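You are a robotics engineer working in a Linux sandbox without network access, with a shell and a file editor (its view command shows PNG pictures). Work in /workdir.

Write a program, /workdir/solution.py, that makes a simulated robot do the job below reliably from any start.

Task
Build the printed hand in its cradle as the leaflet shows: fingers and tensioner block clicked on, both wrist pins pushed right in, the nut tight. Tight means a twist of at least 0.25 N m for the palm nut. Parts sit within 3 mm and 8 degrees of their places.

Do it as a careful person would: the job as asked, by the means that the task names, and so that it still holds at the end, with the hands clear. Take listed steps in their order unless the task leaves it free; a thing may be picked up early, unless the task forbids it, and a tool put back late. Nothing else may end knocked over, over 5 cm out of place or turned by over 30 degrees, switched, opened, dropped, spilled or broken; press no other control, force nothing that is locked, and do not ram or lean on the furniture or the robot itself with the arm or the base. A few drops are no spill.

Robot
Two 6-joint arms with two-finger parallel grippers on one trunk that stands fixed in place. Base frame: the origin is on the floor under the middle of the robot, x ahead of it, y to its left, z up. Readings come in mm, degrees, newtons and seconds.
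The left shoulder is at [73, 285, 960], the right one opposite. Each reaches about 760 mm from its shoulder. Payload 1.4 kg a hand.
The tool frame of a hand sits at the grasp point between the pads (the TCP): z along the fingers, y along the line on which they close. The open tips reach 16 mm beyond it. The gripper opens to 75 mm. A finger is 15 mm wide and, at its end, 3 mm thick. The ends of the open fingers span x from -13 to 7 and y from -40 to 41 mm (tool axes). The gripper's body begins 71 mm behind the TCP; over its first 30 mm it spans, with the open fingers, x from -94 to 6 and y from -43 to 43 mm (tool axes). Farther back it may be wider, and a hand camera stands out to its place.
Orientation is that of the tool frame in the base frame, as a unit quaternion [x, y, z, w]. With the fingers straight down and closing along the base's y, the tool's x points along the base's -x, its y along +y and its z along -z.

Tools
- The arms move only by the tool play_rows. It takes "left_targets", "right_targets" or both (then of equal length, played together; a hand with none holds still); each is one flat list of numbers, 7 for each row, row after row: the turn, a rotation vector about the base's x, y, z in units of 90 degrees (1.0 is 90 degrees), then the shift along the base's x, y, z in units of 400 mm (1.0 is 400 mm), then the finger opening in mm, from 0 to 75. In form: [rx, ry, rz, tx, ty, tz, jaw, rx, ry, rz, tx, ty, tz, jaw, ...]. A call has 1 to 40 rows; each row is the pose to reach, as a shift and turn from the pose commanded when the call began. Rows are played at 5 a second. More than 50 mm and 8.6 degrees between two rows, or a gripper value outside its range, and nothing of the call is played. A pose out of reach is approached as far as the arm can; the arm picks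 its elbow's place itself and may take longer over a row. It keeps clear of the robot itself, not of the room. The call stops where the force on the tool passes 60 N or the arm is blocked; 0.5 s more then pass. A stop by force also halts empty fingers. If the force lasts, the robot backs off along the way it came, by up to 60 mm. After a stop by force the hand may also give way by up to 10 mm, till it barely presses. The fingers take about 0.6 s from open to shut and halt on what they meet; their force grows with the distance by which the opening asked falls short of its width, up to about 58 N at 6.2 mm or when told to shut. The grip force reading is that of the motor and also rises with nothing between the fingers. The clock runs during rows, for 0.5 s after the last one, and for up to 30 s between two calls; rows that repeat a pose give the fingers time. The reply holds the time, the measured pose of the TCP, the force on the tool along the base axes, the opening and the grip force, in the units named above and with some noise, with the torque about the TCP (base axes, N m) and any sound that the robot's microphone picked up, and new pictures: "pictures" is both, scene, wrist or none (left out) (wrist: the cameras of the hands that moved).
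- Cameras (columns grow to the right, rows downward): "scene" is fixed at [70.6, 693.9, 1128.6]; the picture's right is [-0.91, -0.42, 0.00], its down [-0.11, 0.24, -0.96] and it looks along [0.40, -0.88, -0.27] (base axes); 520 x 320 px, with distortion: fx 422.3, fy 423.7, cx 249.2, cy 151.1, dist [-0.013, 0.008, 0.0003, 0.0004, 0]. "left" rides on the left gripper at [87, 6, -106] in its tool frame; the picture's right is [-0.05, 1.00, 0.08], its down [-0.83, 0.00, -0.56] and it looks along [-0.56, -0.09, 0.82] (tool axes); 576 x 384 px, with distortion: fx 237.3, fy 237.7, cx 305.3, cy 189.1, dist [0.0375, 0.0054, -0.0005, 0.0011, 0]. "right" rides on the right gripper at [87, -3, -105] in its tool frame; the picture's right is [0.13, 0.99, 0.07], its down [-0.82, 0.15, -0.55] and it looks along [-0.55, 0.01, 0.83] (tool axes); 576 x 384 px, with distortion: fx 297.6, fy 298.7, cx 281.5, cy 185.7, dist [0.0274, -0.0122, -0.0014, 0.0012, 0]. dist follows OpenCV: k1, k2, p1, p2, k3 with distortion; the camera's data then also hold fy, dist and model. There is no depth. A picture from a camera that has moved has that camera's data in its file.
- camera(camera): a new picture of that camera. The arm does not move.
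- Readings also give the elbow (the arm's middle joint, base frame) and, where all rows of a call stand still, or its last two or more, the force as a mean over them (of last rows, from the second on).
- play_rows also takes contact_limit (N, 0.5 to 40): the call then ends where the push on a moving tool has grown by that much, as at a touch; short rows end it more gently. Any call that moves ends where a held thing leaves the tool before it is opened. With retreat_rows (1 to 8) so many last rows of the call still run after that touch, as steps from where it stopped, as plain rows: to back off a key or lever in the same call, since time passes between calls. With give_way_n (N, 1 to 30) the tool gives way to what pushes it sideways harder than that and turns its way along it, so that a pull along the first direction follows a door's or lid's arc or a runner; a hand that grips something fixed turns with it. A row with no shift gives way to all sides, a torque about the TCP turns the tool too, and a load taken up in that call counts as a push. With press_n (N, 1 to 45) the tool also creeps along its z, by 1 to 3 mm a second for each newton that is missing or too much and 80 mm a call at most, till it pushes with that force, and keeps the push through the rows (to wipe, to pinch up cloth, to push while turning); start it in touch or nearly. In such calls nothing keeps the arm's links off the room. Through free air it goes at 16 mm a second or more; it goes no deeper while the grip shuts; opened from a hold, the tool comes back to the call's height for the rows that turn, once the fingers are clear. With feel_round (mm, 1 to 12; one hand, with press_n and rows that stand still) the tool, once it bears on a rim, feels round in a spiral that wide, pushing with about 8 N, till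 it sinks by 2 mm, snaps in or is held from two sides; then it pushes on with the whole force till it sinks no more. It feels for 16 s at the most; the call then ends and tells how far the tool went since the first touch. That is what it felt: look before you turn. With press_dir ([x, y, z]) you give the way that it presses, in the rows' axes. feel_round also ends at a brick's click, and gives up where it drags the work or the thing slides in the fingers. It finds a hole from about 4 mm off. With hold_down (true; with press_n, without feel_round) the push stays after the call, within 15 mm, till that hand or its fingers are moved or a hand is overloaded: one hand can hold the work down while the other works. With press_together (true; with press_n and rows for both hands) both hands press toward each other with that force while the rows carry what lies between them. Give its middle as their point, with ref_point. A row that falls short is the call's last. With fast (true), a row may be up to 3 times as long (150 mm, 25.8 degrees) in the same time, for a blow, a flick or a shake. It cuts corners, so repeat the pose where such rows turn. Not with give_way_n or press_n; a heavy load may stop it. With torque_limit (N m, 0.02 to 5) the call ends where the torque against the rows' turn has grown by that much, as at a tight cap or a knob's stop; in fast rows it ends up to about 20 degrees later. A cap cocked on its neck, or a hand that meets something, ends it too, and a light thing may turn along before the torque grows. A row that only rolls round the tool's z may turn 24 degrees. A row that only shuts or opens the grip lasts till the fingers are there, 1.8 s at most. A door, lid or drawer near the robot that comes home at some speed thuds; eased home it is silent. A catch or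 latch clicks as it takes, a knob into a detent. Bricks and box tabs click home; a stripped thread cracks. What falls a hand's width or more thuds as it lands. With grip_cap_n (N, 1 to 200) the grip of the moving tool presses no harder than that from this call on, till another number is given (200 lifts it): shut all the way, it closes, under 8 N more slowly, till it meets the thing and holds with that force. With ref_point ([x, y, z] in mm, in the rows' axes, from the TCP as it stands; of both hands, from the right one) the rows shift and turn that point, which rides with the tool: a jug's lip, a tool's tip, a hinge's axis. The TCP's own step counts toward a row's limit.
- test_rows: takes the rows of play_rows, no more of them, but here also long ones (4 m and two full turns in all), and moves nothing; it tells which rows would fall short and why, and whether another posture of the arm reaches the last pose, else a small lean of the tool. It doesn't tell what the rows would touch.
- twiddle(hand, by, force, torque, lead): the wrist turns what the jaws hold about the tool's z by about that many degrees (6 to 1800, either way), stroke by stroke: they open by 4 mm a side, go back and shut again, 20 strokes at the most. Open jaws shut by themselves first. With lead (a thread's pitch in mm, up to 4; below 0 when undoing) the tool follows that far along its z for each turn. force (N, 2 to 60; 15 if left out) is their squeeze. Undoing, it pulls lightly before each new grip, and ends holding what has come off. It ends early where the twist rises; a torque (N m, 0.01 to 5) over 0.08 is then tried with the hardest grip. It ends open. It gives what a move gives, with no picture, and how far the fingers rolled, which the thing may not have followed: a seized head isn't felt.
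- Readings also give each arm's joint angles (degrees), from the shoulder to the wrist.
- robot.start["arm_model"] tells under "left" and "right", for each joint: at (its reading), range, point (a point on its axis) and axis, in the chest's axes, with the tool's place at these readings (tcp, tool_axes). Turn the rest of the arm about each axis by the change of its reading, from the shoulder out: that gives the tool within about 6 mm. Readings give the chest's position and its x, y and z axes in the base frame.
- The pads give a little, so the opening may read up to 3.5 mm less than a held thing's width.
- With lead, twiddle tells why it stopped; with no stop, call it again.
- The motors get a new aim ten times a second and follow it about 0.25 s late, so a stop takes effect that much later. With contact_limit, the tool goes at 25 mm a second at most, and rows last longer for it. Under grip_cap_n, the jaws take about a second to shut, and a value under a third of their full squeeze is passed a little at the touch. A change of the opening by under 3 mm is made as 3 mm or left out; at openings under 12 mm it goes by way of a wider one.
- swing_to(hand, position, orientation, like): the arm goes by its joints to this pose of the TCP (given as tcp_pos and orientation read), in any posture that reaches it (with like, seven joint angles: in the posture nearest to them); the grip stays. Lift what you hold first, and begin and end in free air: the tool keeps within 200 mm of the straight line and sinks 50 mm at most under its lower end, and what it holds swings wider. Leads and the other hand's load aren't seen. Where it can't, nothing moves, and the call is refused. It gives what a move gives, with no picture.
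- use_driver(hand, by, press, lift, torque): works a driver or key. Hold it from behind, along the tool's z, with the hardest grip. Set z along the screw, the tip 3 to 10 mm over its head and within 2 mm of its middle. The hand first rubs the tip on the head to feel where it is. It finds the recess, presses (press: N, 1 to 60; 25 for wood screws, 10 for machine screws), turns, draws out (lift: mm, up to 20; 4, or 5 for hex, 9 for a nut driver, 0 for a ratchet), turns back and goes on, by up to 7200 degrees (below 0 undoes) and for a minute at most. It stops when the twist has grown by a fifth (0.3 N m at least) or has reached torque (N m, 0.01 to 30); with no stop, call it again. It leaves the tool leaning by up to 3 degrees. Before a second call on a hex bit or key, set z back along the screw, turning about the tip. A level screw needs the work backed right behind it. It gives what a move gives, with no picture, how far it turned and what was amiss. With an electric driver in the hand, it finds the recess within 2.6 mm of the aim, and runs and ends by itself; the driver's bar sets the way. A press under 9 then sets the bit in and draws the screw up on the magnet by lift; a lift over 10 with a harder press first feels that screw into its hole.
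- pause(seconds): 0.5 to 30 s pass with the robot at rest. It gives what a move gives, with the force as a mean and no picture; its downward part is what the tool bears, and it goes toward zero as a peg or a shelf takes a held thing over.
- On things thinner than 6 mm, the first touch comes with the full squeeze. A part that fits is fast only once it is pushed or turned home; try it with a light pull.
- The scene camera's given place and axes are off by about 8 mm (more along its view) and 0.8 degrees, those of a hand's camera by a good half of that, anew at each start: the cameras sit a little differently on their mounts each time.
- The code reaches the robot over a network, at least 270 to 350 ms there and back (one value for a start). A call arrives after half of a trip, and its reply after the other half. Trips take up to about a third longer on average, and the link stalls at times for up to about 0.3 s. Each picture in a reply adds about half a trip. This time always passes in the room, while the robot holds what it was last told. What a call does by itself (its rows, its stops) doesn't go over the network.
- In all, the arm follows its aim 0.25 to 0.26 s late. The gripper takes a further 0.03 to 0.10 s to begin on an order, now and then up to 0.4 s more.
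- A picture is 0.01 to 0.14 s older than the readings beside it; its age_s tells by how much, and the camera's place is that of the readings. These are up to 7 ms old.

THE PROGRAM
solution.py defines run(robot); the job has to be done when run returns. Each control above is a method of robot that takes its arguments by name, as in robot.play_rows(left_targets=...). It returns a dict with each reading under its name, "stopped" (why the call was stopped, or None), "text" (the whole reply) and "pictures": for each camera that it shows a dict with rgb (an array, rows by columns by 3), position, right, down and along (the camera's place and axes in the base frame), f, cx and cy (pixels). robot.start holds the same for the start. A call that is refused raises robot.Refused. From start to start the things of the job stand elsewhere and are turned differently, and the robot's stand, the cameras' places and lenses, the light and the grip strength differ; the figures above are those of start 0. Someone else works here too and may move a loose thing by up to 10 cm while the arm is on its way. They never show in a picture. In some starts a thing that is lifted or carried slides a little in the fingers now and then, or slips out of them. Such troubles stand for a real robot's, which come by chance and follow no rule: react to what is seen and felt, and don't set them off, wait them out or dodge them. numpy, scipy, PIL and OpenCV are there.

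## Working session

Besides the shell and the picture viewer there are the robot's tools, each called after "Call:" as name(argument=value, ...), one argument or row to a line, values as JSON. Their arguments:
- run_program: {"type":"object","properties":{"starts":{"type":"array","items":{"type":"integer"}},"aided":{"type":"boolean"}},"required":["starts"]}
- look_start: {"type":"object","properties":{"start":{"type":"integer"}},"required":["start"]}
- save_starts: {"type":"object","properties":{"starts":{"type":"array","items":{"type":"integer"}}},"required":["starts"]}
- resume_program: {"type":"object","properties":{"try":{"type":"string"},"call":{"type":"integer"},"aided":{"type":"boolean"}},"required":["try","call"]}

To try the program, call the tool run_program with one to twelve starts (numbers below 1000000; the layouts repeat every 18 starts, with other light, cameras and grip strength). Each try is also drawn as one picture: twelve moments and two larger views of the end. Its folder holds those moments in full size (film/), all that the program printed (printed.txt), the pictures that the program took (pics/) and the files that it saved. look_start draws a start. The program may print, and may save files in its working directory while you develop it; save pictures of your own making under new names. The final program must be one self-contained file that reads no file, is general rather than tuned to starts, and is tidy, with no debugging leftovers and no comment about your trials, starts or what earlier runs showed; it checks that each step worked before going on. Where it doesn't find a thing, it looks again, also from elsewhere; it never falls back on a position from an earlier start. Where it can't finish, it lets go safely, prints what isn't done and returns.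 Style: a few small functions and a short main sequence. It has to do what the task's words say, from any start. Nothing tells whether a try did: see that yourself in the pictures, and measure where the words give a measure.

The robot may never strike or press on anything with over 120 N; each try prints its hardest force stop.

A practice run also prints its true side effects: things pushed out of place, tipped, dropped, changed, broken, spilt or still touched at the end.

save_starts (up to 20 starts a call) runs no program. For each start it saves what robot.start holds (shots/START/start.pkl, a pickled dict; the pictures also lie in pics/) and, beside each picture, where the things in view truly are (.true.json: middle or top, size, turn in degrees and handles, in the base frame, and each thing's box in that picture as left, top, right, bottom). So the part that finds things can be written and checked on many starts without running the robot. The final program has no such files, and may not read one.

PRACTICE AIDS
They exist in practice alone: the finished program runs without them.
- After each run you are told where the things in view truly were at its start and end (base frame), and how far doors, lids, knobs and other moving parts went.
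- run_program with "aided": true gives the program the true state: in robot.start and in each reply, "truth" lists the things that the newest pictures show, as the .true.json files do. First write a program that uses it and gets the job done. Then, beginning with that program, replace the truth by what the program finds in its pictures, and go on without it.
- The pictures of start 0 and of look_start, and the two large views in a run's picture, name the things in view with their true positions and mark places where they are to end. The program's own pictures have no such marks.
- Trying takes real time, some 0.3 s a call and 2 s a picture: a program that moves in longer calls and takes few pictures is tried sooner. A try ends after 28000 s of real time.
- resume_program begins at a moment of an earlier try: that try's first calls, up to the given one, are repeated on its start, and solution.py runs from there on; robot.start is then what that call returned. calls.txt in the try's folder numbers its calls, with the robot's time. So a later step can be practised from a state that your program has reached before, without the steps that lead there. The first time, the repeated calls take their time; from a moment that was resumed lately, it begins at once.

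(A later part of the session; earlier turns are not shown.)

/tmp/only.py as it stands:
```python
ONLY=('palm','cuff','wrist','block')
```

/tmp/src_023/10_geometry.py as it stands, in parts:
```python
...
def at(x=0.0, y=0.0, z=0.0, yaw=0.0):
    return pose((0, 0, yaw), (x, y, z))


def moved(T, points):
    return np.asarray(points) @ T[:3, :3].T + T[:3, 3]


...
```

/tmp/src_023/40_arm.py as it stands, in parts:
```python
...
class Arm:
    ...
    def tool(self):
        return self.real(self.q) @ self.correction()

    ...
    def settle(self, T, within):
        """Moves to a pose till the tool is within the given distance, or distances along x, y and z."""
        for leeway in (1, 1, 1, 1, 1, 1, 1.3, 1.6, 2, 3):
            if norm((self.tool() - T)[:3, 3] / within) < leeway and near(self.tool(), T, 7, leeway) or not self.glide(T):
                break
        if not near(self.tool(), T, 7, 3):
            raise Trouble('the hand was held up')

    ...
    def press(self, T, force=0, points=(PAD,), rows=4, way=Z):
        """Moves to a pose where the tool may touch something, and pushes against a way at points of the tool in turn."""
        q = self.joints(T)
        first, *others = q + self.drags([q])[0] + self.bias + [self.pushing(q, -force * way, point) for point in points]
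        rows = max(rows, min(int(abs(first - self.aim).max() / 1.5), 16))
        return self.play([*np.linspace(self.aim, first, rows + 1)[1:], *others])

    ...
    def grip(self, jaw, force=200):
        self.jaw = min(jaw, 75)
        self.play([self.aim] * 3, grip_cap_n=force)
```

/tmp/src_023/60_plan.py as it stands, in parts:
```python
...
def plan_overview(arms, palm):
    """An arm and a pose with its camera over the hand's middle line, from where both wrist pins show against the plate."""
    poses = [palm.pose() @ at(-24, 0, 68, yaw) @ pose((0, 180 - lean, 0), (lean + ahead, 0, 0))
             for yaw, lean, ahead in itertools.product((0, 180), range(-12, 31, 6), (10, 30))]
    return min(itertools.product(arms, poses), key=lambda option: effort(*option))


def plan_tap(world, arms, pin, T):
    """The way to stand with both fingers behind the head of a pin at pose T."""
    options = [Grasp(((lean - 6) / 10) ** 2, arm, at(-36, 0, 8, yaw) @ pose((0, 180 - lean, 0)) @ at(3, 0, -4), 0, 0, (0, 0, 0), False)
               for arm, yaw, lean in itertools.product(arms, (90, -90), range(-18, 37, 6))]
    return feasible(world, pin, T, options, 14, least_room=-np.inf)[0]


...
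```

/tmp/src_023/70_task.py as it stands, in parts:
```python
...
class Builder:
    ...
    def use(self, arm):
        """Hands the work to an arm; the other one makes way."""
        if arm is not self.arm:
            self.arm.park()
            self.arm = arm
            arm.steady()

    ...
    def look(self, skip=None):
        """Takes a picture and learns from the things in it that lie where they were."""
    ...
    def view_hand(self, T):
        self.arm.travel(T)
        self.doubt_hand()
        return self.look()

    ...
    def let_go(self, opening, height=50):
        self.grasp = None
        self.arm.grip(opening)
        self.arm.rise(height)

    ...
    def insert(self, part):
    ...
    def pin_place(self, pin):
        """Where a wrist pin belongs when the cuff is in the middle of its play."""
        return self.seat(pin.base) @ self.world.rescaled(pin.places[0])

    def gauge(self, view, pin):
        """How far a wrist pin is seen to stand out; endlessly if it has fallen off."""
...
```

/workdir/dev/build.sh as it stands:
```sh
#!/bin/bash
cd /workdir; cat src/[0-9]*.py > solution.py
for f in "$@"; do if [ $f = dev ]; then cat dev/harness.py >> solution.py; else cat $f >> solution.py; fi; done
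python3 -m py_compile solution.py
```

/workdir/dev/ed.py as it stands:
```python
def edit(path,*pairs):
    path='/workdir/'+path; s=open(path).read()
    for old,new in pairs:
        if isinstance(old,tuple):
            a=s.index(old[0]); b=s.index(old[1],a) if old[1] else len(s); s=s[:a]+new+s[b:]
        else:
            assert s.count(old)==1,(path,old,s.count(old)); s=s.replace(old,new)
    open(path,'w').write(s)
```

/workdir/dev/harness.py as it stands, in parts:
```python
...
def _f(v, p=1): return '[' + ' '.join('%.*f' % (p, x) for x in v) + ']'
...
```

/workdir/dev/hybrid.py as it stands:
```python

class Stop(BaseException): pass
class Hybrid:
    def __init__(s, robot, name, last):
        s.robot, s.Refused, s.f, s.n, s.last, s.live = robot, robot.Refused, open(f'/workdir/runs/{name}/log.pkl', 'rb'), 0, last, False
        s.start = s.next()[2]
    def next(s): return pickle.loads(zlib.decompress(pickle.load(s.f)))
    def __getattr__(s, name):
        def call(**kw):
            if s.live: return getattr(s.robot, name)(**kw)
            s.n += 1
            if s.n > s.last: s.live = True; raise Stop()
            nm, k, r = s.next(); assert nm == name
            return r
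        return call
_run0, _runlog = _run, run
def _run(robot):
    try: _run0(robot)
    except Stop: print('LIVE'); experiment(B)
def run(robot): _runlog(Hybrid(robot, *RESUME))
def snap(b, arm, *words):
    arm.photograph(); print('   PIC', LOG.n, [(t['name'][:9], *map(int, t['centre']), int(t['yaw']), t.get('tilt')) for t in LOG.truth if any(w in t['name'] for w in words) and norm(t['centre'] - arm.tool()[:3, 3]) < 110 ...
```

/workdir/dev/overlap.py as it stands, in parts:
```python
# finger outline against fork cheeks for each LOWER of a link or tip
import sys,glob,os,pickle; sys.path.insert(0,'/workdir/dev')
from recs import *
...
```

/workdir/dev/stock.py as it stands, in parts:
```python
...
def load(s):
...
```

```bash
cd /workdir
python3 - <<'EOF'
import sys; sys.path.insert(0,'/workdir/dev')
from ed import edit
edit('dev/hybrid.py',("def run(robot): _runlog(Hybrid(robot, *RESUME))",'''def _reply(name, n):
    f = open(f'/workdir/runs/{name}/log.pkl', 'rb')
    for _ in range(n + 1): z = pickle.load(f)
    return pickle.loads(zlib.decompress(z))[2]
def _key(r): return np.array(next(iter(r['pictures'].values()))['position'] if 'left_tcp_pos' not in r else r['left_tcp_pos']) + np.array(r.get('right_tcp_pos', 0))
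def run(robot): _runlog(Hybrid(robot, *min(RESUME, key=lambda p: norm(_key(_reply(*p)) - _key(robot.start)))))'''))
EOF
head -c 600 runs/023_start50/calls.txt; grep -n -E "^ *(216|217|218)\b" runs/023_start50/calls.txt | cut -c1-100
cat > /tmp/x.py <<'EOF'
RESUME=[('023_start50',216),('023_start47',287),('023_start42',337),('023_start52',264),('023_start45',253)]
def overview(b):
    arm, T = plan_overview(b.arms, b.parts[0]); b.use(arm); arm.jaw = 75
    view = b.view_hand(T)
    return {pin: b.gauge(view, pin) for pin in b.parts[15:17]}
def tap2(self, pin, rub):
    _, arm, stance, _, narrow, *_ = plan_tap(self.world, self.arms, pin, self.pin_place(pin))
    self.use(arm)
    arm.jaw = narrow
    stance = at(z=-4 * rub) @ stance
    self.view_hand(at(z=45) @ self.pin_place(pin) @ stance)
    arm.settle(self.pin_place(pin) @ stance, 2)
    self.look(pin)
    _, gap, depth = moved(inv(arm.tool()) @ self.pin_place(pin), self.world.scale * np.array([-12.8, 0, 8.3]))
    for short in (9.6, 6.4, 3.2, 0):
        arm.grip(2 * (abs(gap) - np.interp(depth, (-12.4, 14.2), (7.45, 2.7))) - short)
    if rub:
        snap(self, arm, 'pin', 'cuff')
        T = arm.tool()
        for z in (2, 4, 6, 8):
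            arm.press(at(z=z) @ T, rows=2); print('    rub', _f((inv(self.pin_place(pin)) @ (arm.tool() - T))[:3, 3]), arm.force)
            snap(self, arm, 'pin', 'cuff')
    self.let_go(narrow)
def experiment(b):
    for _ in range(7):
        outs = overview(b)
        pin = max(outs, key=outs.get)
        if outs[pin] < 1.8 or outs[pin] == np.inf: break
        tap2(b, pin, outs[pin] > 3.8)
EOF
dev/build.sh dev /tmp/only.py dev/hybrid.py /tmp/x.py
```

```text
1 4.0 s play_rows
2 7.3 s play_rows
3 8.3 s swing_to
4 11.2 s play_rows
5 14.0 s play_rows
6 14.3 s camera
7 17.0 s play_rows
8 17.3 s camera
9 20.0 s play_rows
10 20.3 s camera
11 23.0 s play_rows
12 23.3 s camera
13 26.0 s play_rows
14 26.3 s camera
15 30.0 s play_rows
16 30.3 s camera
17 33.0 s play_rows
18 33.3 s camera
19 36.2 s play_rows
20 36.5 s camera
21 40.2 s play_rows
22 40.5 s camera
23 42.0 s play_rows
24 43.0 s swing_to
25 46.9 s play_rows
26 47.2 s camera
27 49.8 s play_rows
28 50.2 s camera
29 52.8 s play_rows
30 53.1 s camera
31 55.8 s play_rows
32 56.1 s camera
33 58.8 s pla216:216 371.6 s play_rows
217:217 371.9 s camera
218:218 376.9 s play_rows
```

Call:
resume_program(
  try="023_start50",
  call=216,
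  aided=true,
)

```text
start 50: the program ran to its end; ended at 435 s after 28 calls; force stops 0; side effects: none; picture: runs/024_start50/film.png
truly, at the start (base frame, mm): printed palm middle [709.0, 534.0, 758.0], turned -54.0 degrees; tendon bar middle [630.0, 581.0, 747.0], turned 151.0 degrees; palm cover middle [540.0, 446.0, 745.0], turned 25.0 degrees; forearm cuff middle [392.0, 460.0, 765.0], turned -19.0 degrees; wrist pin middle [443.0, 0.0, 748.0], turned 60.0 degrees; wrist pin middle [433.0, 121.0, 749.0], turned 95.0 degrees; thumb link middle [500.0, 375.0, 749.0], turned -122.0 degrees; thumb tip middle [617.0, 308.0, 749.0], turned 133.0 degrees; finger link middle [609.0, -66.0, 749.0], turned 20.0 degrees; finger tip middle [291.0, -87.0, 749.0], turned 145.0 degrees; finger link middle [455.0, -94.0, 749.0], turned 138.0 degrees; finger tip middle [300.0, 325.0, 749.0], turned 116.0 degrees; finger link middle [315.0, -201.0, 749.0], turned -106.0 degrees; finger tip middle [420.0, 574.0, 749.0], turned -95.0 degrees; finger link middle [271.0, -14.0, 749.0], turned 56.0 degrees; finger tip middle [601.0, -203.0, 749.0], turned -58.0 degrees
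truly, at the end (base frame, mm): printed palm middle [481.0, 220.0, 777.0], turned -93.0 degrees; tendon bar middle [630.0, 581.0, 747.0], turned 151.0 degrees; palm cover middle [540.0, 446.0, 745.0], turned 25.0 degrees; forearm cuff middle [395.0, 214.0, 784.0], turned -91.0 degrees; wrist pin middle [435.0, 173.0, 771.0], turned -52.0 degrees; wrist pin middle [428.0, 277.0, 759.0], turned -95.0 degrees; thumb link middle [500.0, 375.0, 749.0], turned -122.0 degrees; thumb tip middle [617.0, 308.0, 749.0], turned 133.0 degrees; finger link middle [609.0, -66.0, 749.0], turned 20.0 degrees; finger tip middle [291.0, -87.0, 749.0], turned 145.0 degrees; finger link middle [455.0, -94.0, 749.0], turned 138.0 degrees; finger tip middle [300.0, 325.0, 749.0], turned 116.0 degrees; finger link middle [315.0, -201.0, 749.0], turned -106.0 degrees; finger tip middle [420.0, 574.0, 749.0], turned -95.0 degrees; finger link middle [271.0, -14.0, 749.0], turned 56.0 degrees; palm nut middle [290.0, 89.0, 747.0], turned -77.0 degrees
```

```bash
cd /workdir && wc -l src/* && cat src/70_task.py
```

```text
  194 src/10_geometry.py
  116 src/20_shapes.py
  106 src/30_picture.py
  251 src/40_arm.py
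  351 src/50_world.py
  281 src/60_plan.py
  451 src/70_task.py
 1750 total
# ---------------------------------------------------------------- the job

# Where the fingers go for pictures of the table: bearing, distance and height from an arm's foot, roll and lean.
FIRST_LOOK = [(bearing, 390, -25, -90, 0) for bearing in (70, 45, 20, -5, -30)] + [
    (-45, 360, 0, 0, 15), (-20, 280, 0, 0, 0), (10, 380, 0, 0, 20), (60, 300, 0, 0, 2)]
SECOND_LOOK = [(60, 440, -60, 0, 15), (40, 560, -60, 0, 30), (10, 500, -60, -45, 15), (-10, 500, -60, 0, 30),
               (-30, 380, -60, -45, 15), (0, 260, -60, -45, 0), (30, 380, -60, 90, 0), (60, 500, -60, 90, 15)]
NUDGES = [(0, 0, 0), (0, 0, 0), (0.3, 0.8, 0.6), (0.3, -0.8, -0.6), (1.2, 0, -0.8), (-1, 0, 0.8)]
RIGHT_IN, DROOPING = 1.6, 3.8  # how far a wrist pin may stand out, and from where it has left the palm
SNUG, TIGHT = 0.33, 0.45  # N m as read, with the joints' friction; the nut has to withstand the one thrice or the other once


class Builder:
    def __init__(self, robot):
        self.cradle = Thing('cradle', 'grey', cradle_solids(), 2.5)
        self.parts = kit(self.cradle)
        self.pending, self.grasp, self.sounds = list(self.parts), None, set()
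        self.world = World([self.cradle, *self.parts])
        self.arms = [Arm(robot, side, self.world.estimate, self.sounds) for side in ('left', 'right')]
        for self.arm in self.arms:
            self.arm.find_camera(robot.start['pictures'][self.arm.side])

    def use(self, arm):
        """Hands the work to an arm; the other one makes way."""
        if arm is not self.arm:
            self.arm.park()
            self.arm = arm
            arm.steady()

    # Looking

    def survey(self, arm, stations):
        """Pictures of an arm's side of the table."""
        self.use(arm)
        views, sign, arm.jaw = [], np.sign(arm.foot.base[1, 3]), 75
        for bearing, distance, height, roll, lean in stations:
            T = at(yaw=sign * bearing) @ pose((0, 180 - lean, 0), (distance, 0, height)) @ at(yaw=-sign * roll)
            arm.travel(arm.real(inverse(T)))
            views.append(arm.photograph())
        return views

    def nearest_arms(self, spot):
        return sorted(self.arms, key=lambda arm: norm(arm.foot.base[:3, 3] - spot))

    def circle_round(self, spot):
        """Pictures of a spot from three sides."""
        arm = self.nearest_arms(spot)[0]
        x, y, _ = (spot - arm.foot.base[:3, 3]) * np.sign(arm.foot.base[:3, 3])
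        bearing, distance = np.degrees(np.arctan2(y, x)), np.clip(np.hypot(x, y), 240, 520)
        return self.survey(arm, [(bearing, distance, -60, roll, (distance - 220) / 10) for roll in (-70, 0, 70)])

    def take_stock(self):
        """Finds the cradle, the leaflet behind it, and the parts."""
        world = self.world
        views = [view for arm in self.arms for view in self.survey(arm, FIRST_LOOK)]
        world.calibrate(views, [part for part in self.parts if part.colour in FINGERS or part.name == 'cuff'])
        if not world.find_fixture(self.cradle, views, at(440, -50, world.level), (150, 450, 36)):
            raise Trouble('the cradle was not found')
        leaflet = Thing('leaflet', 'white', [(prism([(0, 0), (155, 277), (155, 0)], -218, 218, 1) / world.scale, 'own')], 6)
        world.find_fixture(leaflet, views, at(z=world.level - self.cradle.pose()[2, 3]) @ self.cradle.pose() @ at(230),
                           (64, 120, 12), False)
        world.things.append(leaflet)
        for part in self.parts:
            part.frame = None
        plain_last = sorted(self.parts, key=lambda part: (part.least_score, 'orange' in part.name, 'tip' not in part.name))
        for part in [part for part in plain_last if not world.find(part, views, *self.work_area())]:
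            if not self.look_closer(part, views):
                self.search(part, world.middle(self.cradle), [SECOND_LOOK])

    def work_area(self):
        return self.cradle.pose() @ at(85), (315, 660)

    def look_closer(self, part, views):
        """Goes to the clearest patches of a part's colour that no known thing accounts for. Tells whether it is there."""
        world = self.world
        spots = [spot for spot in world.spots(views, part, *self.work_area())[:20] if world.distances(spot[None]) > 10]
        return any(world.find(part, self.circle_round(spot), at(*spot), (80, 80)) for spot in spots[:2])

    def search(self, part, spot, rounds):
        """Looks for a part all over the table, beginning on the side of the given spot."""
        surveys = (self.survey(arm, stations) for arm in self.nearest_arms(spot) for stations in rounds)
        return any(self.world.find(part, views, *self.work_area()) or self.look_closer(part, views) for views in surveys)

    def locate(self, part, spot):
        """Looks for a part round a spot, first in the latest picture, and failing that everywhere."""
        area = at(*spot), (130 + part.shape.radius,) * 2
        if not (self.world.find(part, [self.arm.view], *area) or self.world.find(part, self.circle_round(spot), *area)
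                or self.search(part, spot, [SECOND_LOOK, FIRST_LOOK])):
            raise Trouble('it was not found')

    def look(self, skip=None):
        """Takes a picture and learns from the things in it that lie where they were."""
        world, view = self.world, self.arm.photograph()
        for thing in [self.cradle, *self.parts]:
            if thing.frame and thing is not skip:
                sighting = world.track(view, thing, 4 + 8 * view.stretch, 0.1 if thing.shape.radius > 60 else 0.4, FIRM)
                if sighting and sighting.edges > 0.3:
                    world.accept(sighting)
        world.estimate.solve()
        return view

    def doubt_hand(self, spread=IN_PLACE):
        """The parts that don't click have some play, so a touch may have moved them."""
        for part in self.parts:
            if part.mounted and not part.clicks:
                self.world.put(part, self.seat(part), part.base, spread)

    def view_hand(self, T):
        self.arm.travel(T)
        self.doubt_hand()
        return self.look()

    def confirm(self, part):
        """Looks at a loose part from nearby. Tells whether it is seen to lie as was thought."""
        world, view = self.world, self.look(part)
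        sighting = world.track(view, part, 7 + 5 * view.stretch, 0.2, FIRM)
        if not sighting or sighting.edges < 0.38 or sighting.colours < 0.1:
            return False
        highest = max(map(world.floor, moved(part.pose(), part.shape.skin[:20] * world.scale)))
        world.put(part, part.pose(), world.table, ON_CRADLE if part.touched and highest > world.level else ON_TABLE)
        world.accept(sighting)
        world.estimate.solve()
        return True

    def inspect_hold(self, part, anew=False):
        """Sees how the part sits in the fingers, and returns the tool's pose in the part's frame."""
        world, view = self.world, self.look(part)
        if self.arm.opening < self.grasp.width / 2:
            raise Trouble('it is not in the hand')
        sighting = world.track(view, part, 6, 0.1, FIRM)
        if sighting and sighting.edges > 0.3:
            slipped = not near(sighting.pose, world.seen_from(view, part.pose()), 6, 6)
            if slipped or anew:
                world.put(part, part.pose(), Hand(self.arm), SLIPPED if slipped else GRIPPED, PAD)
            world.accept(sighting)
            world.estimate.solve()
        return inv(part.frame.local())

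    def seat(self, part):
        """Where a part belongs, turned the way that is nearest to how it is now."""
        return min((part.base.pose() @ self.world.rescaled(place) for place in part.places),
                   key=lambda T: norm((T - part.pose())[:3, :3]))

    # Carrying

    def approach(self, part, grasp, sure):
        """Brings the open jaws round a part. Unless sure of its place, gives up if it is not seen there."""
        self.use(grasp.arm)
        arm, arm.jaw, T = grasp.arm, 75, tool_pose(grasp, part.pose())
        arm.travel(at(z=10) @ T @ at(*moved(inv(T), self.world.middle(part))[:2] - (8, 0), -55 - 0.4 * part.shape.radius))
        if not (self.confirm(part) or sure):
            return False
        arm.grip(grasp.opening)
        for _ in range(3):
            arm.settle(at(z=19) @ tool_pose(grasp, part.pose()), 4)
            before = inv(arm.tool()) @ part.pose()
            if not (self.confirm(part) or sure):
                return False
            if near(before, inv(arm.tool()) @ part.pose(), 4, 10):
                break
        T, part.touched = tool_pose(grasp, part.pose()), True
        self.world.put(part, part.pose(), self.world.table, ON_TABLE)
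        arm.settle(at(z=17) @ T, (2, 2, 5))
        arm.settle(T, 1.3)
        if (arm.tool() - T)[2, 3] > 4.5:
            raise Trouble('a finger came down on something')
        return True

    def seize(self, part, grasp):
        arm = self.arm
        held = inv(arm.tool()) @ part.pose() @ grasp.hold
        held = pose(twist(held)[:3] * Y, moved(held, PAD) * (1, 0, 1)) @ at(*-PAD) @ inv(grasp.hold)
        arm.grip(0)
        if abs(arm.opening + 1.5 - grasp.width) > 4:
            raise Trouble('the grip missed')
        self.grasp = grasp
        self.world.put(part, Hand(arm).pose() @ held, Hand(arm), GRIPPED, PAD)

    def lift(self, part):
        if near(part.pose(), self.seat(part), 16, 25):
            self.arm.glide(at(*part.base.pose()[:3, :3] @ part.entry) @ self.arm.tool())
        self.arm.rise(50)
        self.inspect_hold(part)

    def set_down(self, part, T):
        arm = self.arm
        arm.travel(at(z=50) @ T @ inv(part.frame.local()))
        hold = self.inspect_hold(part, True)
        arm.settle(at(z=5) @ T @ hold, 2.5)
        arm.press(T @ hold)
        self.world.put(part, self.world.lying(part, T, part.rests), self.world.table, ON_TABLE)
        self.let_go(self.grasp.width + 12)

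    def let_go(self, opening, height=50):
        self.grasp = None
        self.arm.grip(opening)
        self.arm.rise(height)

    def fetch(self, part):
        """Gets a part into a hand that can mount it, setting it down on the way where another grasp is needed."""
        world = self.world
        if not part.frame:
            self.locate(part, world.middle(self.cradle))
        sure = part.frame.parent is part.base
        for _ in range(8):
            (grasp, relay), spot = plan(world, self.arms, part, self.cradle), world.middle(part)
            if not self.approach(part, grasp, sure):
                self.locate(part, spot)
                sure = norm(world.middle(part) - spot) < 5
                continue
            self.seize(part, grasp)
            self.lift(part)
            if relay is None:
                return
            self.set_down(part, relay)
            sure = False
        raise Trouble('it could not be taken')

    def recover(self, part):
        """After a mishap: lifts the hand clear, lays down what it still holds, and looks for the part afresh."""
        arm, world = self.arm, self.world
        if not self.grasp:
            arm.grip(arm.opening + 8)
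        arm.rise(np.clip(world.level + 110 - arm.tool()[2, 3], 5, 60))
        if self.grasp and arm.opening > 2:
            self.set_down(part, plan_rest(world, arm, part, self.cradle))
        self.grasp = None
        arm.grip(75)
        if part.frame and part.frame.parent is not part.base:
            if self.confirm(part) and near(part.pose(), self.seat(part), 3.5, 8):
                self.count_in(part)
            else:
                self.locate(part, world.middle(part))

    # Joining

    def lower(self, part, nudge):
        """Lines a held part up with its place and brings it there. Returns how far off it comes to rest."""
        arm, way, start = self.arm, part.base.pose()[:3, :3] @ unit(part.entry), norm(part.entry) * self.world.scale + 3
        hold = at(*nudge) @ self.inspect_hold(part, True)
        arm.settle(at(*way * (start + 6)) @ self.seat(part) @ hold, 2)
        self.doubt_hand()
        hold = at(*nudge) @ self.inspect_hold(part)
        arm.settle(at(*way * start) @ self.seat(part) @ hold, 0.7 + 1.3 * abs(way))
        arm.creep(self.seat(part) @ hold, way * start)
        self.doubt_hand()
        self.inspect_hold(part)
        return (part.pose() - self.seat(part))[:3, 3]

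    def insert(self, part):
        entry = part.base.pose()[:3, :3] @ part.entry
        for nudge in NUDGES:
            off, way = self.lower(part, nudge), unit(entry)
            if 'snap' in self.sounds or off @ way < (4.5 if part.clicks else 3.5) and norm(np.cross(off, way)) < 2.7:
                return
            self.arm.press(at(*entry + way * (5 - off @ way)) @ self.arm.tool())
        raise Trouble('it did not go in')

    def mount(self, part):
        arm, world = self.arm, self.world
        poses = [part.base.pose() @ world.rescaled(at(*part.entry * 1.5) @ place) @ inv(part.frame.local()) for place in part.places]
        arm.travel(at(z=43) @ min(poses, key=lambda T: arm.strain(T) + abs(arm.joints(T)[5]) / 100))
        self.sounds.discard('snap')
        self.insert(part)
        arm.snap_in(range(12, part.clicks + 1, 10), [world.middle(part)])
        self.release(part)

    def count_in(self, part):
        part.mounted = True
        self.world.put(part, self.seat(part), part.base, IN_PLACE)

    def release(self, part):
        self.count_in(part)
        self.let_go(self.grasp.width + 6)
        self.arm.grip(75)
        self.doubt_hand()
        self.look()

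    # Fastening

    def bridge(self, part):
        """Presses a part on with the fingertips. Tells whether it snapped."""
        before = self.seat(part)
        arm, T, opening, points = plan_bridge(self.world, self.arms, part, before, self.parts[0])
        self.use(arm)
        self.sounds.discard('snap')
        arm.grip(opening)
        self.view_hand(at(z=35) @ T)
        change = self.seat(part) @ inv(before)
        arm.settle(at(z=8) @ change @ T, (1, 1, 3))
        arm.creep(change @ T, 7 * Z)
        arm.snap_in((25, 40, 52, 60) if len(points) > 1 else range(12, 63, 10), moved(change, points))
        arm.rise(40)
        return 'snap' in self.sounds

    def tug(self, part):
        """Lifts a part a little. Tells whether the hand comes along."""
        grasp = mountings(self.world, self.arms, part)[0]
        grasp, part.mounted = grasp._replace(opening=grasp.width + 6), False
        self.approach(part, grasp, True)
        self.seize(part, grasp)
        start, before = self.arm.tool(), self.seat(part)
        self.arm.settle(at(z=6.5) @ start, (4, 4, 1.2))
        self.doubt_hand(LIFTED)
        self.look(part)
        rise = (self.seat(part) - before)[2, 3]
        self.arm.press(start, 4)
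        self.arm.press(self.arm.tool())
        self.release(part)
        return rise > 3

    def click_home(self, part):
        """Tells whether a part could be made to hold. What has popped off meanwhile is pressed on again."""
        snapped = 'snap' in self.sounds
        if 'pop' in self.sounds:
            self.sounds.clear()
            for other in self.parts:
                if other.colour in FINGERS and other.mounted and (snapped or other is not part):
                    self.bridge(other)
        return snapped or part.colour in FINGERS and (self.bridge(part) or self.bridge(part)) or self.tug(part)

    def pin_place(self, pin):
        """Where a wrist pin belongs when the cuff is in the middle of its play."""
        return self.seat(pin.base) @ self.world.rescaled(pin.places[0])

    def gauge(self, view, pin):
        """How far a wrist pin is seen to stand out; endlessly if it has fallen off."""
        world, outs, trials = self.world, np.arange(-2.5, 11, 0.25), []
        poses = self.pin_place(pin) @ [pose(-np.interp(out, (2, 5), (5.5, 12)) * Y, -0.5 * Z) @ at(-out) for out in outs]
        for roll in range(0, 60, 15):
            seen = world.seen_from(view, poses @ pose(roll * X))
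            trials.append(view.agreement(pin.shape, seen, world.open_edges(view, pin, seen[14])[0], 0.3))
        scores = np.max(trials, axis=0)
        world.put(pin, poses[scores.argmax()], pin.base, FIRM)
        pin.score = scores.max()
        return outs[scores.argmax()] if scores.max() > 0.25 else np.inf

    def tap(self, pin):
        """Pushes a wrist pin in with the back of an opening finger, slowly so that nothing is jolted."""
        _, arm, stance, _, narrow, *_ = plan_tap(self.world, self.arms, pin, self.pin_place(pin))
        self.use(arm)
        arm.jaw = narrow
        self.view_hand(at(z=45) @ self.pin_place(pin) @ stance)
        arm.settle(self.pin_place(pin) @ stance, 2)
        self.look(pin)
        _, gap, depth = moved(inv(arm.tool()) @ self.pin_place(pin), self.world.scale * HEAD_RIM)
        for short in (9.6, 6.4, 3.2, 0):
            arm.grip(2 * (abs(gap) - np.interp(depth, (-12.4, 14.2), (7.45, 2.7))) - short)
        self.let_go(narrow)

    def drive_home(self, pins):
        """Whatever shifts the cuff works the wrist pins out, so they are put back till both are seen to be right in."""
        for _ in range(12):
            arm, T = plan_overview(self.arms, self.parts[0])
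            self.use(arm)
            arm.jaw = 75
            view = self.view_hand(T)
            outs = {pin: self.gauge(view, pin) for pin in pins}
            if max(outs.values()) < RIGHT_IN:
                return
            loose = [pin for pin in pins if outs[pin] > DROOPING]
            self.pending[:0] = loose
            for pin in loose:
                pin.mounted = False
                if outs[pin] == np.inf:
                    self.locate(pin, self.world.middle(pin))
            for pin in loose:
                self.add(pin)
            if not loose:
                self.tap(max(pins, key=outs.get))
        print('The wrist pins are not both seen to be right in.')

    def wind(self, centre, width):
        """One stroke on the nut, in short steps once it resists. Returns the most torque that it withstood."""
        arm, arm.jaw, poses = self.arm, width + 12, plan_stroke(self.arm, centre)
        arm.follow([arm.joints(at(z=16) @ poses[0])])
        arm.settle(at(z=13) @ poses[0], (1.5, 1.5, 4))
        arm.settle(poses[0], 1.2)
        arm.grip(0)
        torques, count = [0], 2
        while len(poses) and arm.opening > width - 5 and np.mean(torques[-2:]) < TIGHT:
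            batch, poses = np.split(poses, [count])
            if arm.turn(batch, max(torques[-1] - 0.06, 0)) or not near(arm.tool(), batch[-1], 7, 20):
                break
            torques.append(arm.torque[2])
            count = 7 if torques[-1] < 0.14 else 2
        arm.press(arm.tool())
        self.let_go(width + 12, 16)
        return np.convolve(torques, (0.5, 0.5)).max()

    def screw(self, nut):
        """Runs the nut down its stud. Tells whether it got tight."""
        world, torques = self.world, []
        for _ in range(36):
            torques.append(self.wind(self.seat(nut) @ at(z=7), 24.8 * world.scale))
            self.doubt_hand()
            world.put(nut, self.seat(nut), nut.base, (0.3, 0.3, 30, 0.3, 0.3, 3))
            self.look()
            nut.places = [at(2.2, 0, np.clip((inv(nut.base.pose()) @ nut.pose())[2, 3] / world.scale, 30, 38))]
            if torques[-1] >= TIGHT or sum(torque > SNUG for torque in torques) > 2:
                return True
        return False

    def fasten(self, part):
        """Makes a part fast where the leaflet asks for that."""
        if part.name == 'nut' and not self.screw(part):
            raise Trouble('it did not get tight')
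        if part.clicks and not self.click_home(part):
            part.mounted = False
            raise Trouble('it did not click')

    def add(self, part):
        """Takes a part from wherever it lies and joins it to the hand, starting afresh after a mishap."""
        for attempt in range(5):
            try:
                if attempt:
                    self.recover(part)
                if not part.mounted:
                    self.fetch(part)
                    self.mount(part)
                self.fasten(part)
                return self.pending.remove(part)
            except Trouble as trouble:
                print(f'{part.name}: {trouble}')
                part.mishaps.append(self.arm.tool())
        raise Trouble(f'the {part.name} could not be put on')

    def withdraw(self):
        """Lays down what is still held and takes both hands away from the work."""
        with contextlib.suppress(Trouble):
            if self.grasp:
                self.recover(self.pending[0])
        for arm in self.arms:
            with contextlib.suppress(Trouble):
                arm.park()


def run(robot):
    builder = Builder(robot)
    *hand, block = builder.parts
    pins = hand[-2:]
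    try:
        builder.take_stock()
        for part in hand:
            builder.add(part)
        builder.drive_home(pins)
        builder.add(block)
        builder.drive_home(pins)
    except Trouble as trouble:
        print(f'Stopped: {trouble}. Not done:', ', '.join(part.name for part in builder.pending) or 'the last push on the pins')
    builder.withdraw()
```

```bash
cd /workdir && cat /tmp/x.py; cat /tmp/only.py; cat dev/hybrid.py; echo ------; cut -c1-220 runs/024_start50/log.txt | tail -60
```

```text
RESUME=[('023_start50',216),('023_start47',287),('023_start42',337),('023_start52',264),('023_start45',253)]
def overview(b):
    arm, T = plan_overview(b.arms, b.parts[0]); b.use(arm); arm.jaw = 75
    view = b.view_hand(T)
    return {pin: b.gauge(view, pin) for pin in b.parts[15:17]}
def tap2(self, pin, rub):
    _, arm, stance, _, narrow, *_ = plan_tap(self.world, self.arms, pin, self.pin_place(pin))
    self.use(arm)
    arm.jaw = narrow
    stance = at(z=-4 * rub) @ stance
    self.view_hand(at(z=45) @ self.pin_place(pin) @ stance)
    arm.settle(self.pin_place(pin) @ stance, 2)
    self.look(pin)
    _, gap, depth = moved(inv(arm.tool()) @ self.pin_place(pin), self.world.scale * np.array([-12.8, 0, 8.3]))
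    for short in (9.6, 6.4, 3.2, 0):
        arm.grip(2 * (abs(gap) - np.interp(depth, (-12.4, 14.2), (7.45, 2.7))) - short)
    if rub:
        snap(self, arm, 'pin', 'cuff')
        T = arm.tool()
        for z in (2, 4, 6, 8):
            arm.press(at(z=z) @ T, rows=2); print('    rub', _f((inv(self.pin_place(pin)) @ (arm.tool() - T))[:3, 3]), arm.force)
            snap(self, arm, 'pin', 'cuff')
    self.let_go(narrow)
def experiment(b):
    for _ in range(7):
        outs = overview(b)
        pin = max(outs, key=outs.get)
        if outs[pin] < 1.8 or outs[pin] == np.inf: break
        tap2(b, pin, outs[pin] > 3.8)
ONLY=('palm','cuff','wrist','block')

class Stop(BaseException): pass
class Hybrid:
    def __init__(s, robot, name, last):
        s.robot, s.Refused, s.f, s.n, s.last, s.live = robot, robot.Refused, open(f'/workdir/runs/{name}/log.pkl', 'rb'), 0, last, False
        s.start = s.next()[2]
    def next(s): return pickle.loads(zlib.decompress(pickle.load(s.f)))
    def __getattr__(s, name):
        def call(**kw):
            if s.live: return getattr(s.robot, name)(**kw)
            s.n += 1
            if s.n > s.last: s.live = True; raise Stop()
            nm, k, r = s.next(); assert nm == name
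            return r
        return call
_run0, _runlog = _run, run
def _run(robot):
    try: _run0(robot)
    except Stop: print('LIVE'); experiment(B)
def _reply(name, n):
    f = open(f'/workdir/runs/{name}/log.pkl', 'rb')
    for _ in range(n + 1): z = pickle.load(f)
    return pickle.loads(zlib.decompress(z))[2]
def _key(r): return np.array(next(iter(r['pictures'].values()))['position'] if 'left_tcp_pos' not in r else r['left_tcp_pos']) + np.array(r.get('right_tcp_pos', 0))
def run(robot): _runlog(Hybrid(robot, *min(RESUME, key=lambda p: norm(_key(_reply(*p)) - _key(robot.start)))))
def snap(b, arm, *words):
    arm.photograph(); print('   PIC', LOG.n, [(t['name'][:9], *map(int, t['centre']), int(t['yaw']), t.get('tilt')) for t in LOG.truth if any(w in t['name'] for w in words) and norm(t['centre'] - arm.tool()[:3, 3]) < 110])
------
STOCK scale 0.899 level 741.0 [458 211 758 -2 0] [657 199 741 -8 0] 0.47 0.39 0.46 0.50 0.37 0.34 0.38 0.22 0.34 0.31 0.25 0.51 0.72 0.62 0.59 0.48 0.39 0.41
#58 t=48 PLAN palm at [698 514 741 36 0] left cost 18 w 58 lean 48  relay [495 619 741 30 0]
  #61 confirm True e=0.60 c=0.84 lat 1.2 ray 0.3 rot 0.4 | true [-1.1 -2.1 -0.3] -54 0
  #64 confirm True e=0.61 c=0.79 lat 0.2 ray 0.1 rot 0.1 | true [-0.7 -2.1 -0.3] -54 0
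  #77 hold w=58.5 e=0.59 c=0.81 lat 1.8 ray 1.4 rot 1.7 [0.9 0.2 1.2 -0.8 -0.2 0.9] | true [0.2 -0.6 -0.2] -55 2
  #79 hold w=58.5 e=0.63 c=0.77 lat 0.1 ray 1.1 rot 0.2 [0.9 0.4 1.0 -1.0 -0.4 1.1] | true [-2.4 -1.9 0.6] -61 1
#86 t=49 PLAN palm at [495 619 741 30 0] left cost 11 w 13 lean 18  
  #88 confirm True e=0.59 c=0.66 lat 2.0 ray -2.7 rot 0.6 | true [-0.8 -1.2 -0.3] -61 0
  #91 confirm True e=0.62 c=0.75 lat 1.0 ray 0.4 rot 0.1 | true [-1.9 -0.3 -0.4] -61 0
  #103 hold w=12.5 e=0.57 c=0.78 lat 1.6 ray -3.6 rot 1.1 [-0.2 -0.2 -1.0 -0.4 -0.2 0.6] | true [-2.2 -1.1 0.4] -60 1
  #106 hold w=12.5 e=0.59 c=0.68 lat 0.1 ray -2.1 rot 0.5 [-0.6 -0.5 -1.0 0.2 -0.2 0.1] | true [-0.4 -0.3 0.3] -93 0
  #109 hold w=12.5 e=0.56 c=0.68 lat 0.2 ray -1.2 rot 0.2 [-0.6 -0.4 -1.0 0.5 -0.2 -0.1] | true [-0.2 -0.1 -0.2] -92 0
  #115 hold w=12.5 e=0.54 c=0.70 lat 0.1 ray -0.9 rot 0.3 [-0.6 -0.4 -1.1 0.6 -0.2 -0.2] | true [-0.8 -0.5 0.1] -92 0
  #115 LOWER palm [0.1 -0.3 -0.0 0.3 0.3 1.4] base 
  #120 RESULT palm e=0.60 c=0.67 lat 2.1 ray -2.5 rot 0.6 [0.2 -0.2 -0.2 1.1 0.3 0.3] | true [-1.7 -0.3 1.1] -92 0
  #120 FAST palm True real=269
#120 t=50 PLAN cuff at [390 453 741 71 1] left cost 5 w 13 lean 12  
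  #122 confirm True e=0.69 c=0.89 lat 0.2 ray -1.9 rot 1.5 | true [-0.3 -0.0 0.3] -19 0
  #126 confirm True e=0.76 c=0.93 lat 0.3 ray 0.5 rot 1.3 | true [-0.0 -0.5 0.3] -19 0
  #131 hold w=12.5 e=0.81 c=0.90 lat 1.0 ray 0.0 rot 0.4 [0.3 -0.0 -0.0 0.4 0.2 -0.0] | true [0.2 -0.7 -0.4] -19 0
  #133 hold w=12.5 e=0.77 c=0.84 lat 0.1 ray 0.0 rot 0.2 [0.1 0.0 -0.1 0.5 0.2 -0.0] | true [0.3 -0.7 0.8] -93 0
  #136 hold w=12.5 e=0.76 c=0.85 lat 0.1 ray 0.0 rot 0.2 [0.0 -0.0 -0.1 0.5 0.1 -0.0] | true [0.3 -0.3 0.5] -93 0
  #150 hold w=12.5 e=0.79 c=0.87 lat 0.1 ray 0.2 rot 0.3 [-0.0 -0.1 -0.1 0.5 0.1 0.0] | true [-0.5 0.0 0.1] -92 0
  #150 LOWER cuff [0.2 -0.4 0.2 0.6 -0.3 1.1] base [-0.1 -0.0 0.0 1.9 0.1 0.4]
  #155 RESULT cuff e=0.72 c=0.91 lat 3.2 ray -2.0 rot 0.6 [-0.3 0.4 0.2 0.9 -0.6 0.2] | true [-0.5 -0.0 1.1] -92 0
  #155 FAST cuff True real=270
#155 t=52 PLAN first wrist pin at [442 -1 748 59 0] left cost 6 w 17 lean -6  
  #158 confirm True e=0.54 c=0.86 lat 0.9 ray 2.4 rot 2.2 | true [0.6 -0.8 -0.4] 60 90
  #161 confirm True e=0.58 c=0.97 lat 0.4 ray 0.2 rot 2.2 | true [0.6 -1.1 -0.4] 60 90
  #167 hold w=16.8 e=0.57 c=0.98 lat 0.4 ray -0.4 rot 2.6 [-0.1 -1.9 -0.4 -0.6 -0.3 -0.7] | true [0.5 -0.7 0.4] -41 90
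  #169 hold w=16.8 e=0.58 c=0.93 lat 0.1 ray -0.4 rot 0.6 [-0.4 -1.8 -0.4 -0.6 -0.4 -0.7] | true [0.4 0.4 0.9] -78 92
  #172 hold w=16.5 e=0.55 c=0.97 lat 0.2 ray -0.3 rot 2.3 [0.3 -1.6 -0.6 -0.8 -0.1 -0.8] | true [-0.5 0.2 0.5] -64 92
  #181 hold w=16.5 e=0.52 c=0.45 lat 0.6 ray -3.3 rot 1.6 [0.2 -2.0 -0.8 -0.6 -0.2 -0.8] | true [0.3 0.0 0.3] -18 90
  #181 LOWER first wrist pin [0.4 2.2 -0.2 -0.4 0.0 0.1] base [0.0 0.0 0.8 0.1 -0.3 0.1]
  #186 RESULT first wrist pin e=0.49 c=0.53 lat 1.5 ray -2.4 rot 0.5 [-0.0 -0.0 -0.2 0.5 -0.3 -0.0] | true [-0.8 -1.1 -0.2] -87 95
  #186 FAST first wrist pin True real=272
#186 t=54 PLAN second wrist pin at [433 119 749 93 0] left cost 2 w 17 lean -12  
  #188 confirm True e=0.48 c=0.81 lat 0.2 ray 0.5 rot 1.6 | true [-0.2 -0.6 -0.1] 95 94
  #191 confirm True e=0.62 c=0.94 lat 0.3 ray 1.9 rot 4.8 | true [-0.1 -0.4 -0.3] 95 94
  #196 hold w=16.5 e=0.63 c=0.93 lat 0.5 ray 0.5 rot 1.6 [-0.0 0.9 -0.9 0.5 -0.2 -0.1] | true [-0.3 -0.6 -0.7] 93 93
  #199 hold w=16.5 e=0.61 c=0.92 lat 0.8 ray 2.8 rot 2.5 [0.2 0.8 0.8 0.3 0.2 -0.0] | true [0.4 -0.3 -0.1] -80 92
  #202 hold w=16.5 e=0.53 c=0.94 lat 0.1 ray 0.1 rot 1.0 [0.1 1.1 1.0 0.4 0.1 0.0] | true [-0.2 -0.8 0.2] -82 93
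  #210 hold w=16.5 e=0.48 c=0.80 lat 0.3 ray 0.8 rot 1.4 [0.1 1.1 1.1 0.3 0.2 -0.0] | true [0.8 0.1 0.4] -110 91
  #210 LOWER second wrist pin [-0.5 0.8 0.4 -3.0 -0.4 -0.3] base [0.3 0.2 -0.5 0.4 0.4 0.1]
  #215 RESULT second wrist pin e=0.57 c=0.87 lat 2.5 ray 3.6 rot 2.0 [-0.0 -0.1 -0.2 -2.8 -0.3 0.1] | true [0.4 0.1 -2.0] -91 97
  #215 FAST second wrist pin True real=274
LIVE
  #218 GAUGE first wrist pin 5.0 e=0.57 cuff [-0.6 0.2 -0.2 0.6 -0.1 0.3] | true [-0.1 -0.2 -0.9] -43 103
  #218 GAUGE second wrist pin 3.2 e=0.36 cuff [-0.6 0.2 -0.2 0.6 -0.1 0.3] | true [0.6 -0.2 -1.0] -91 97
   PIC 232 [('forearm c', 395, 214, 784, -92, 0), ('wrist pin', 435, 173, 771, -55, 101)]
    rub [-1.2 -0.5 2.3] [ 1.  -0.2 -0.9]
   PIC 234 [('forearm c', 395, 214, 784, -91, 0), ('wrist pin', 435, 173, 771, -52, 102)]
    rub [0.0 1.1 4.6] [ 3.9 -1.1 -0.5]
   PIC 236 [('forearm c', 395, 214, 784, -91, 0), ('wrist pin', 435, 173, 771, -52, 102)]
    rub [0.7 1.3 6.6] [ 0.4 -0.9 -1.7]
   PIC 238 [('forearm c', 395, 214, 784, -91, 0), ('wrist pin', 435, 173, 771, -52, 102)]
    rub [-0.3 0.6 8.4] [-0.3  0.2 -1.5]
   PIC 240 [('forearm c', 395, 214, 784, -91, 0), ('wrist pin', 435, 173, 771, -52, 102)]
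  #244 GAUGE first wrist pin 3.8 e=0.63 cuff [-0.0 -0.3 0.7 0.9 -0.5 0.2] | true [0.6 -0.4 -1.3] -52 102
  #244 GAUGE second wrist pin inf e=0.15 cuff [-0.0 -0.3 0.7 0.9 -0.5 0.2] | true [-9.7 29.9 -13.1] -95 180
```

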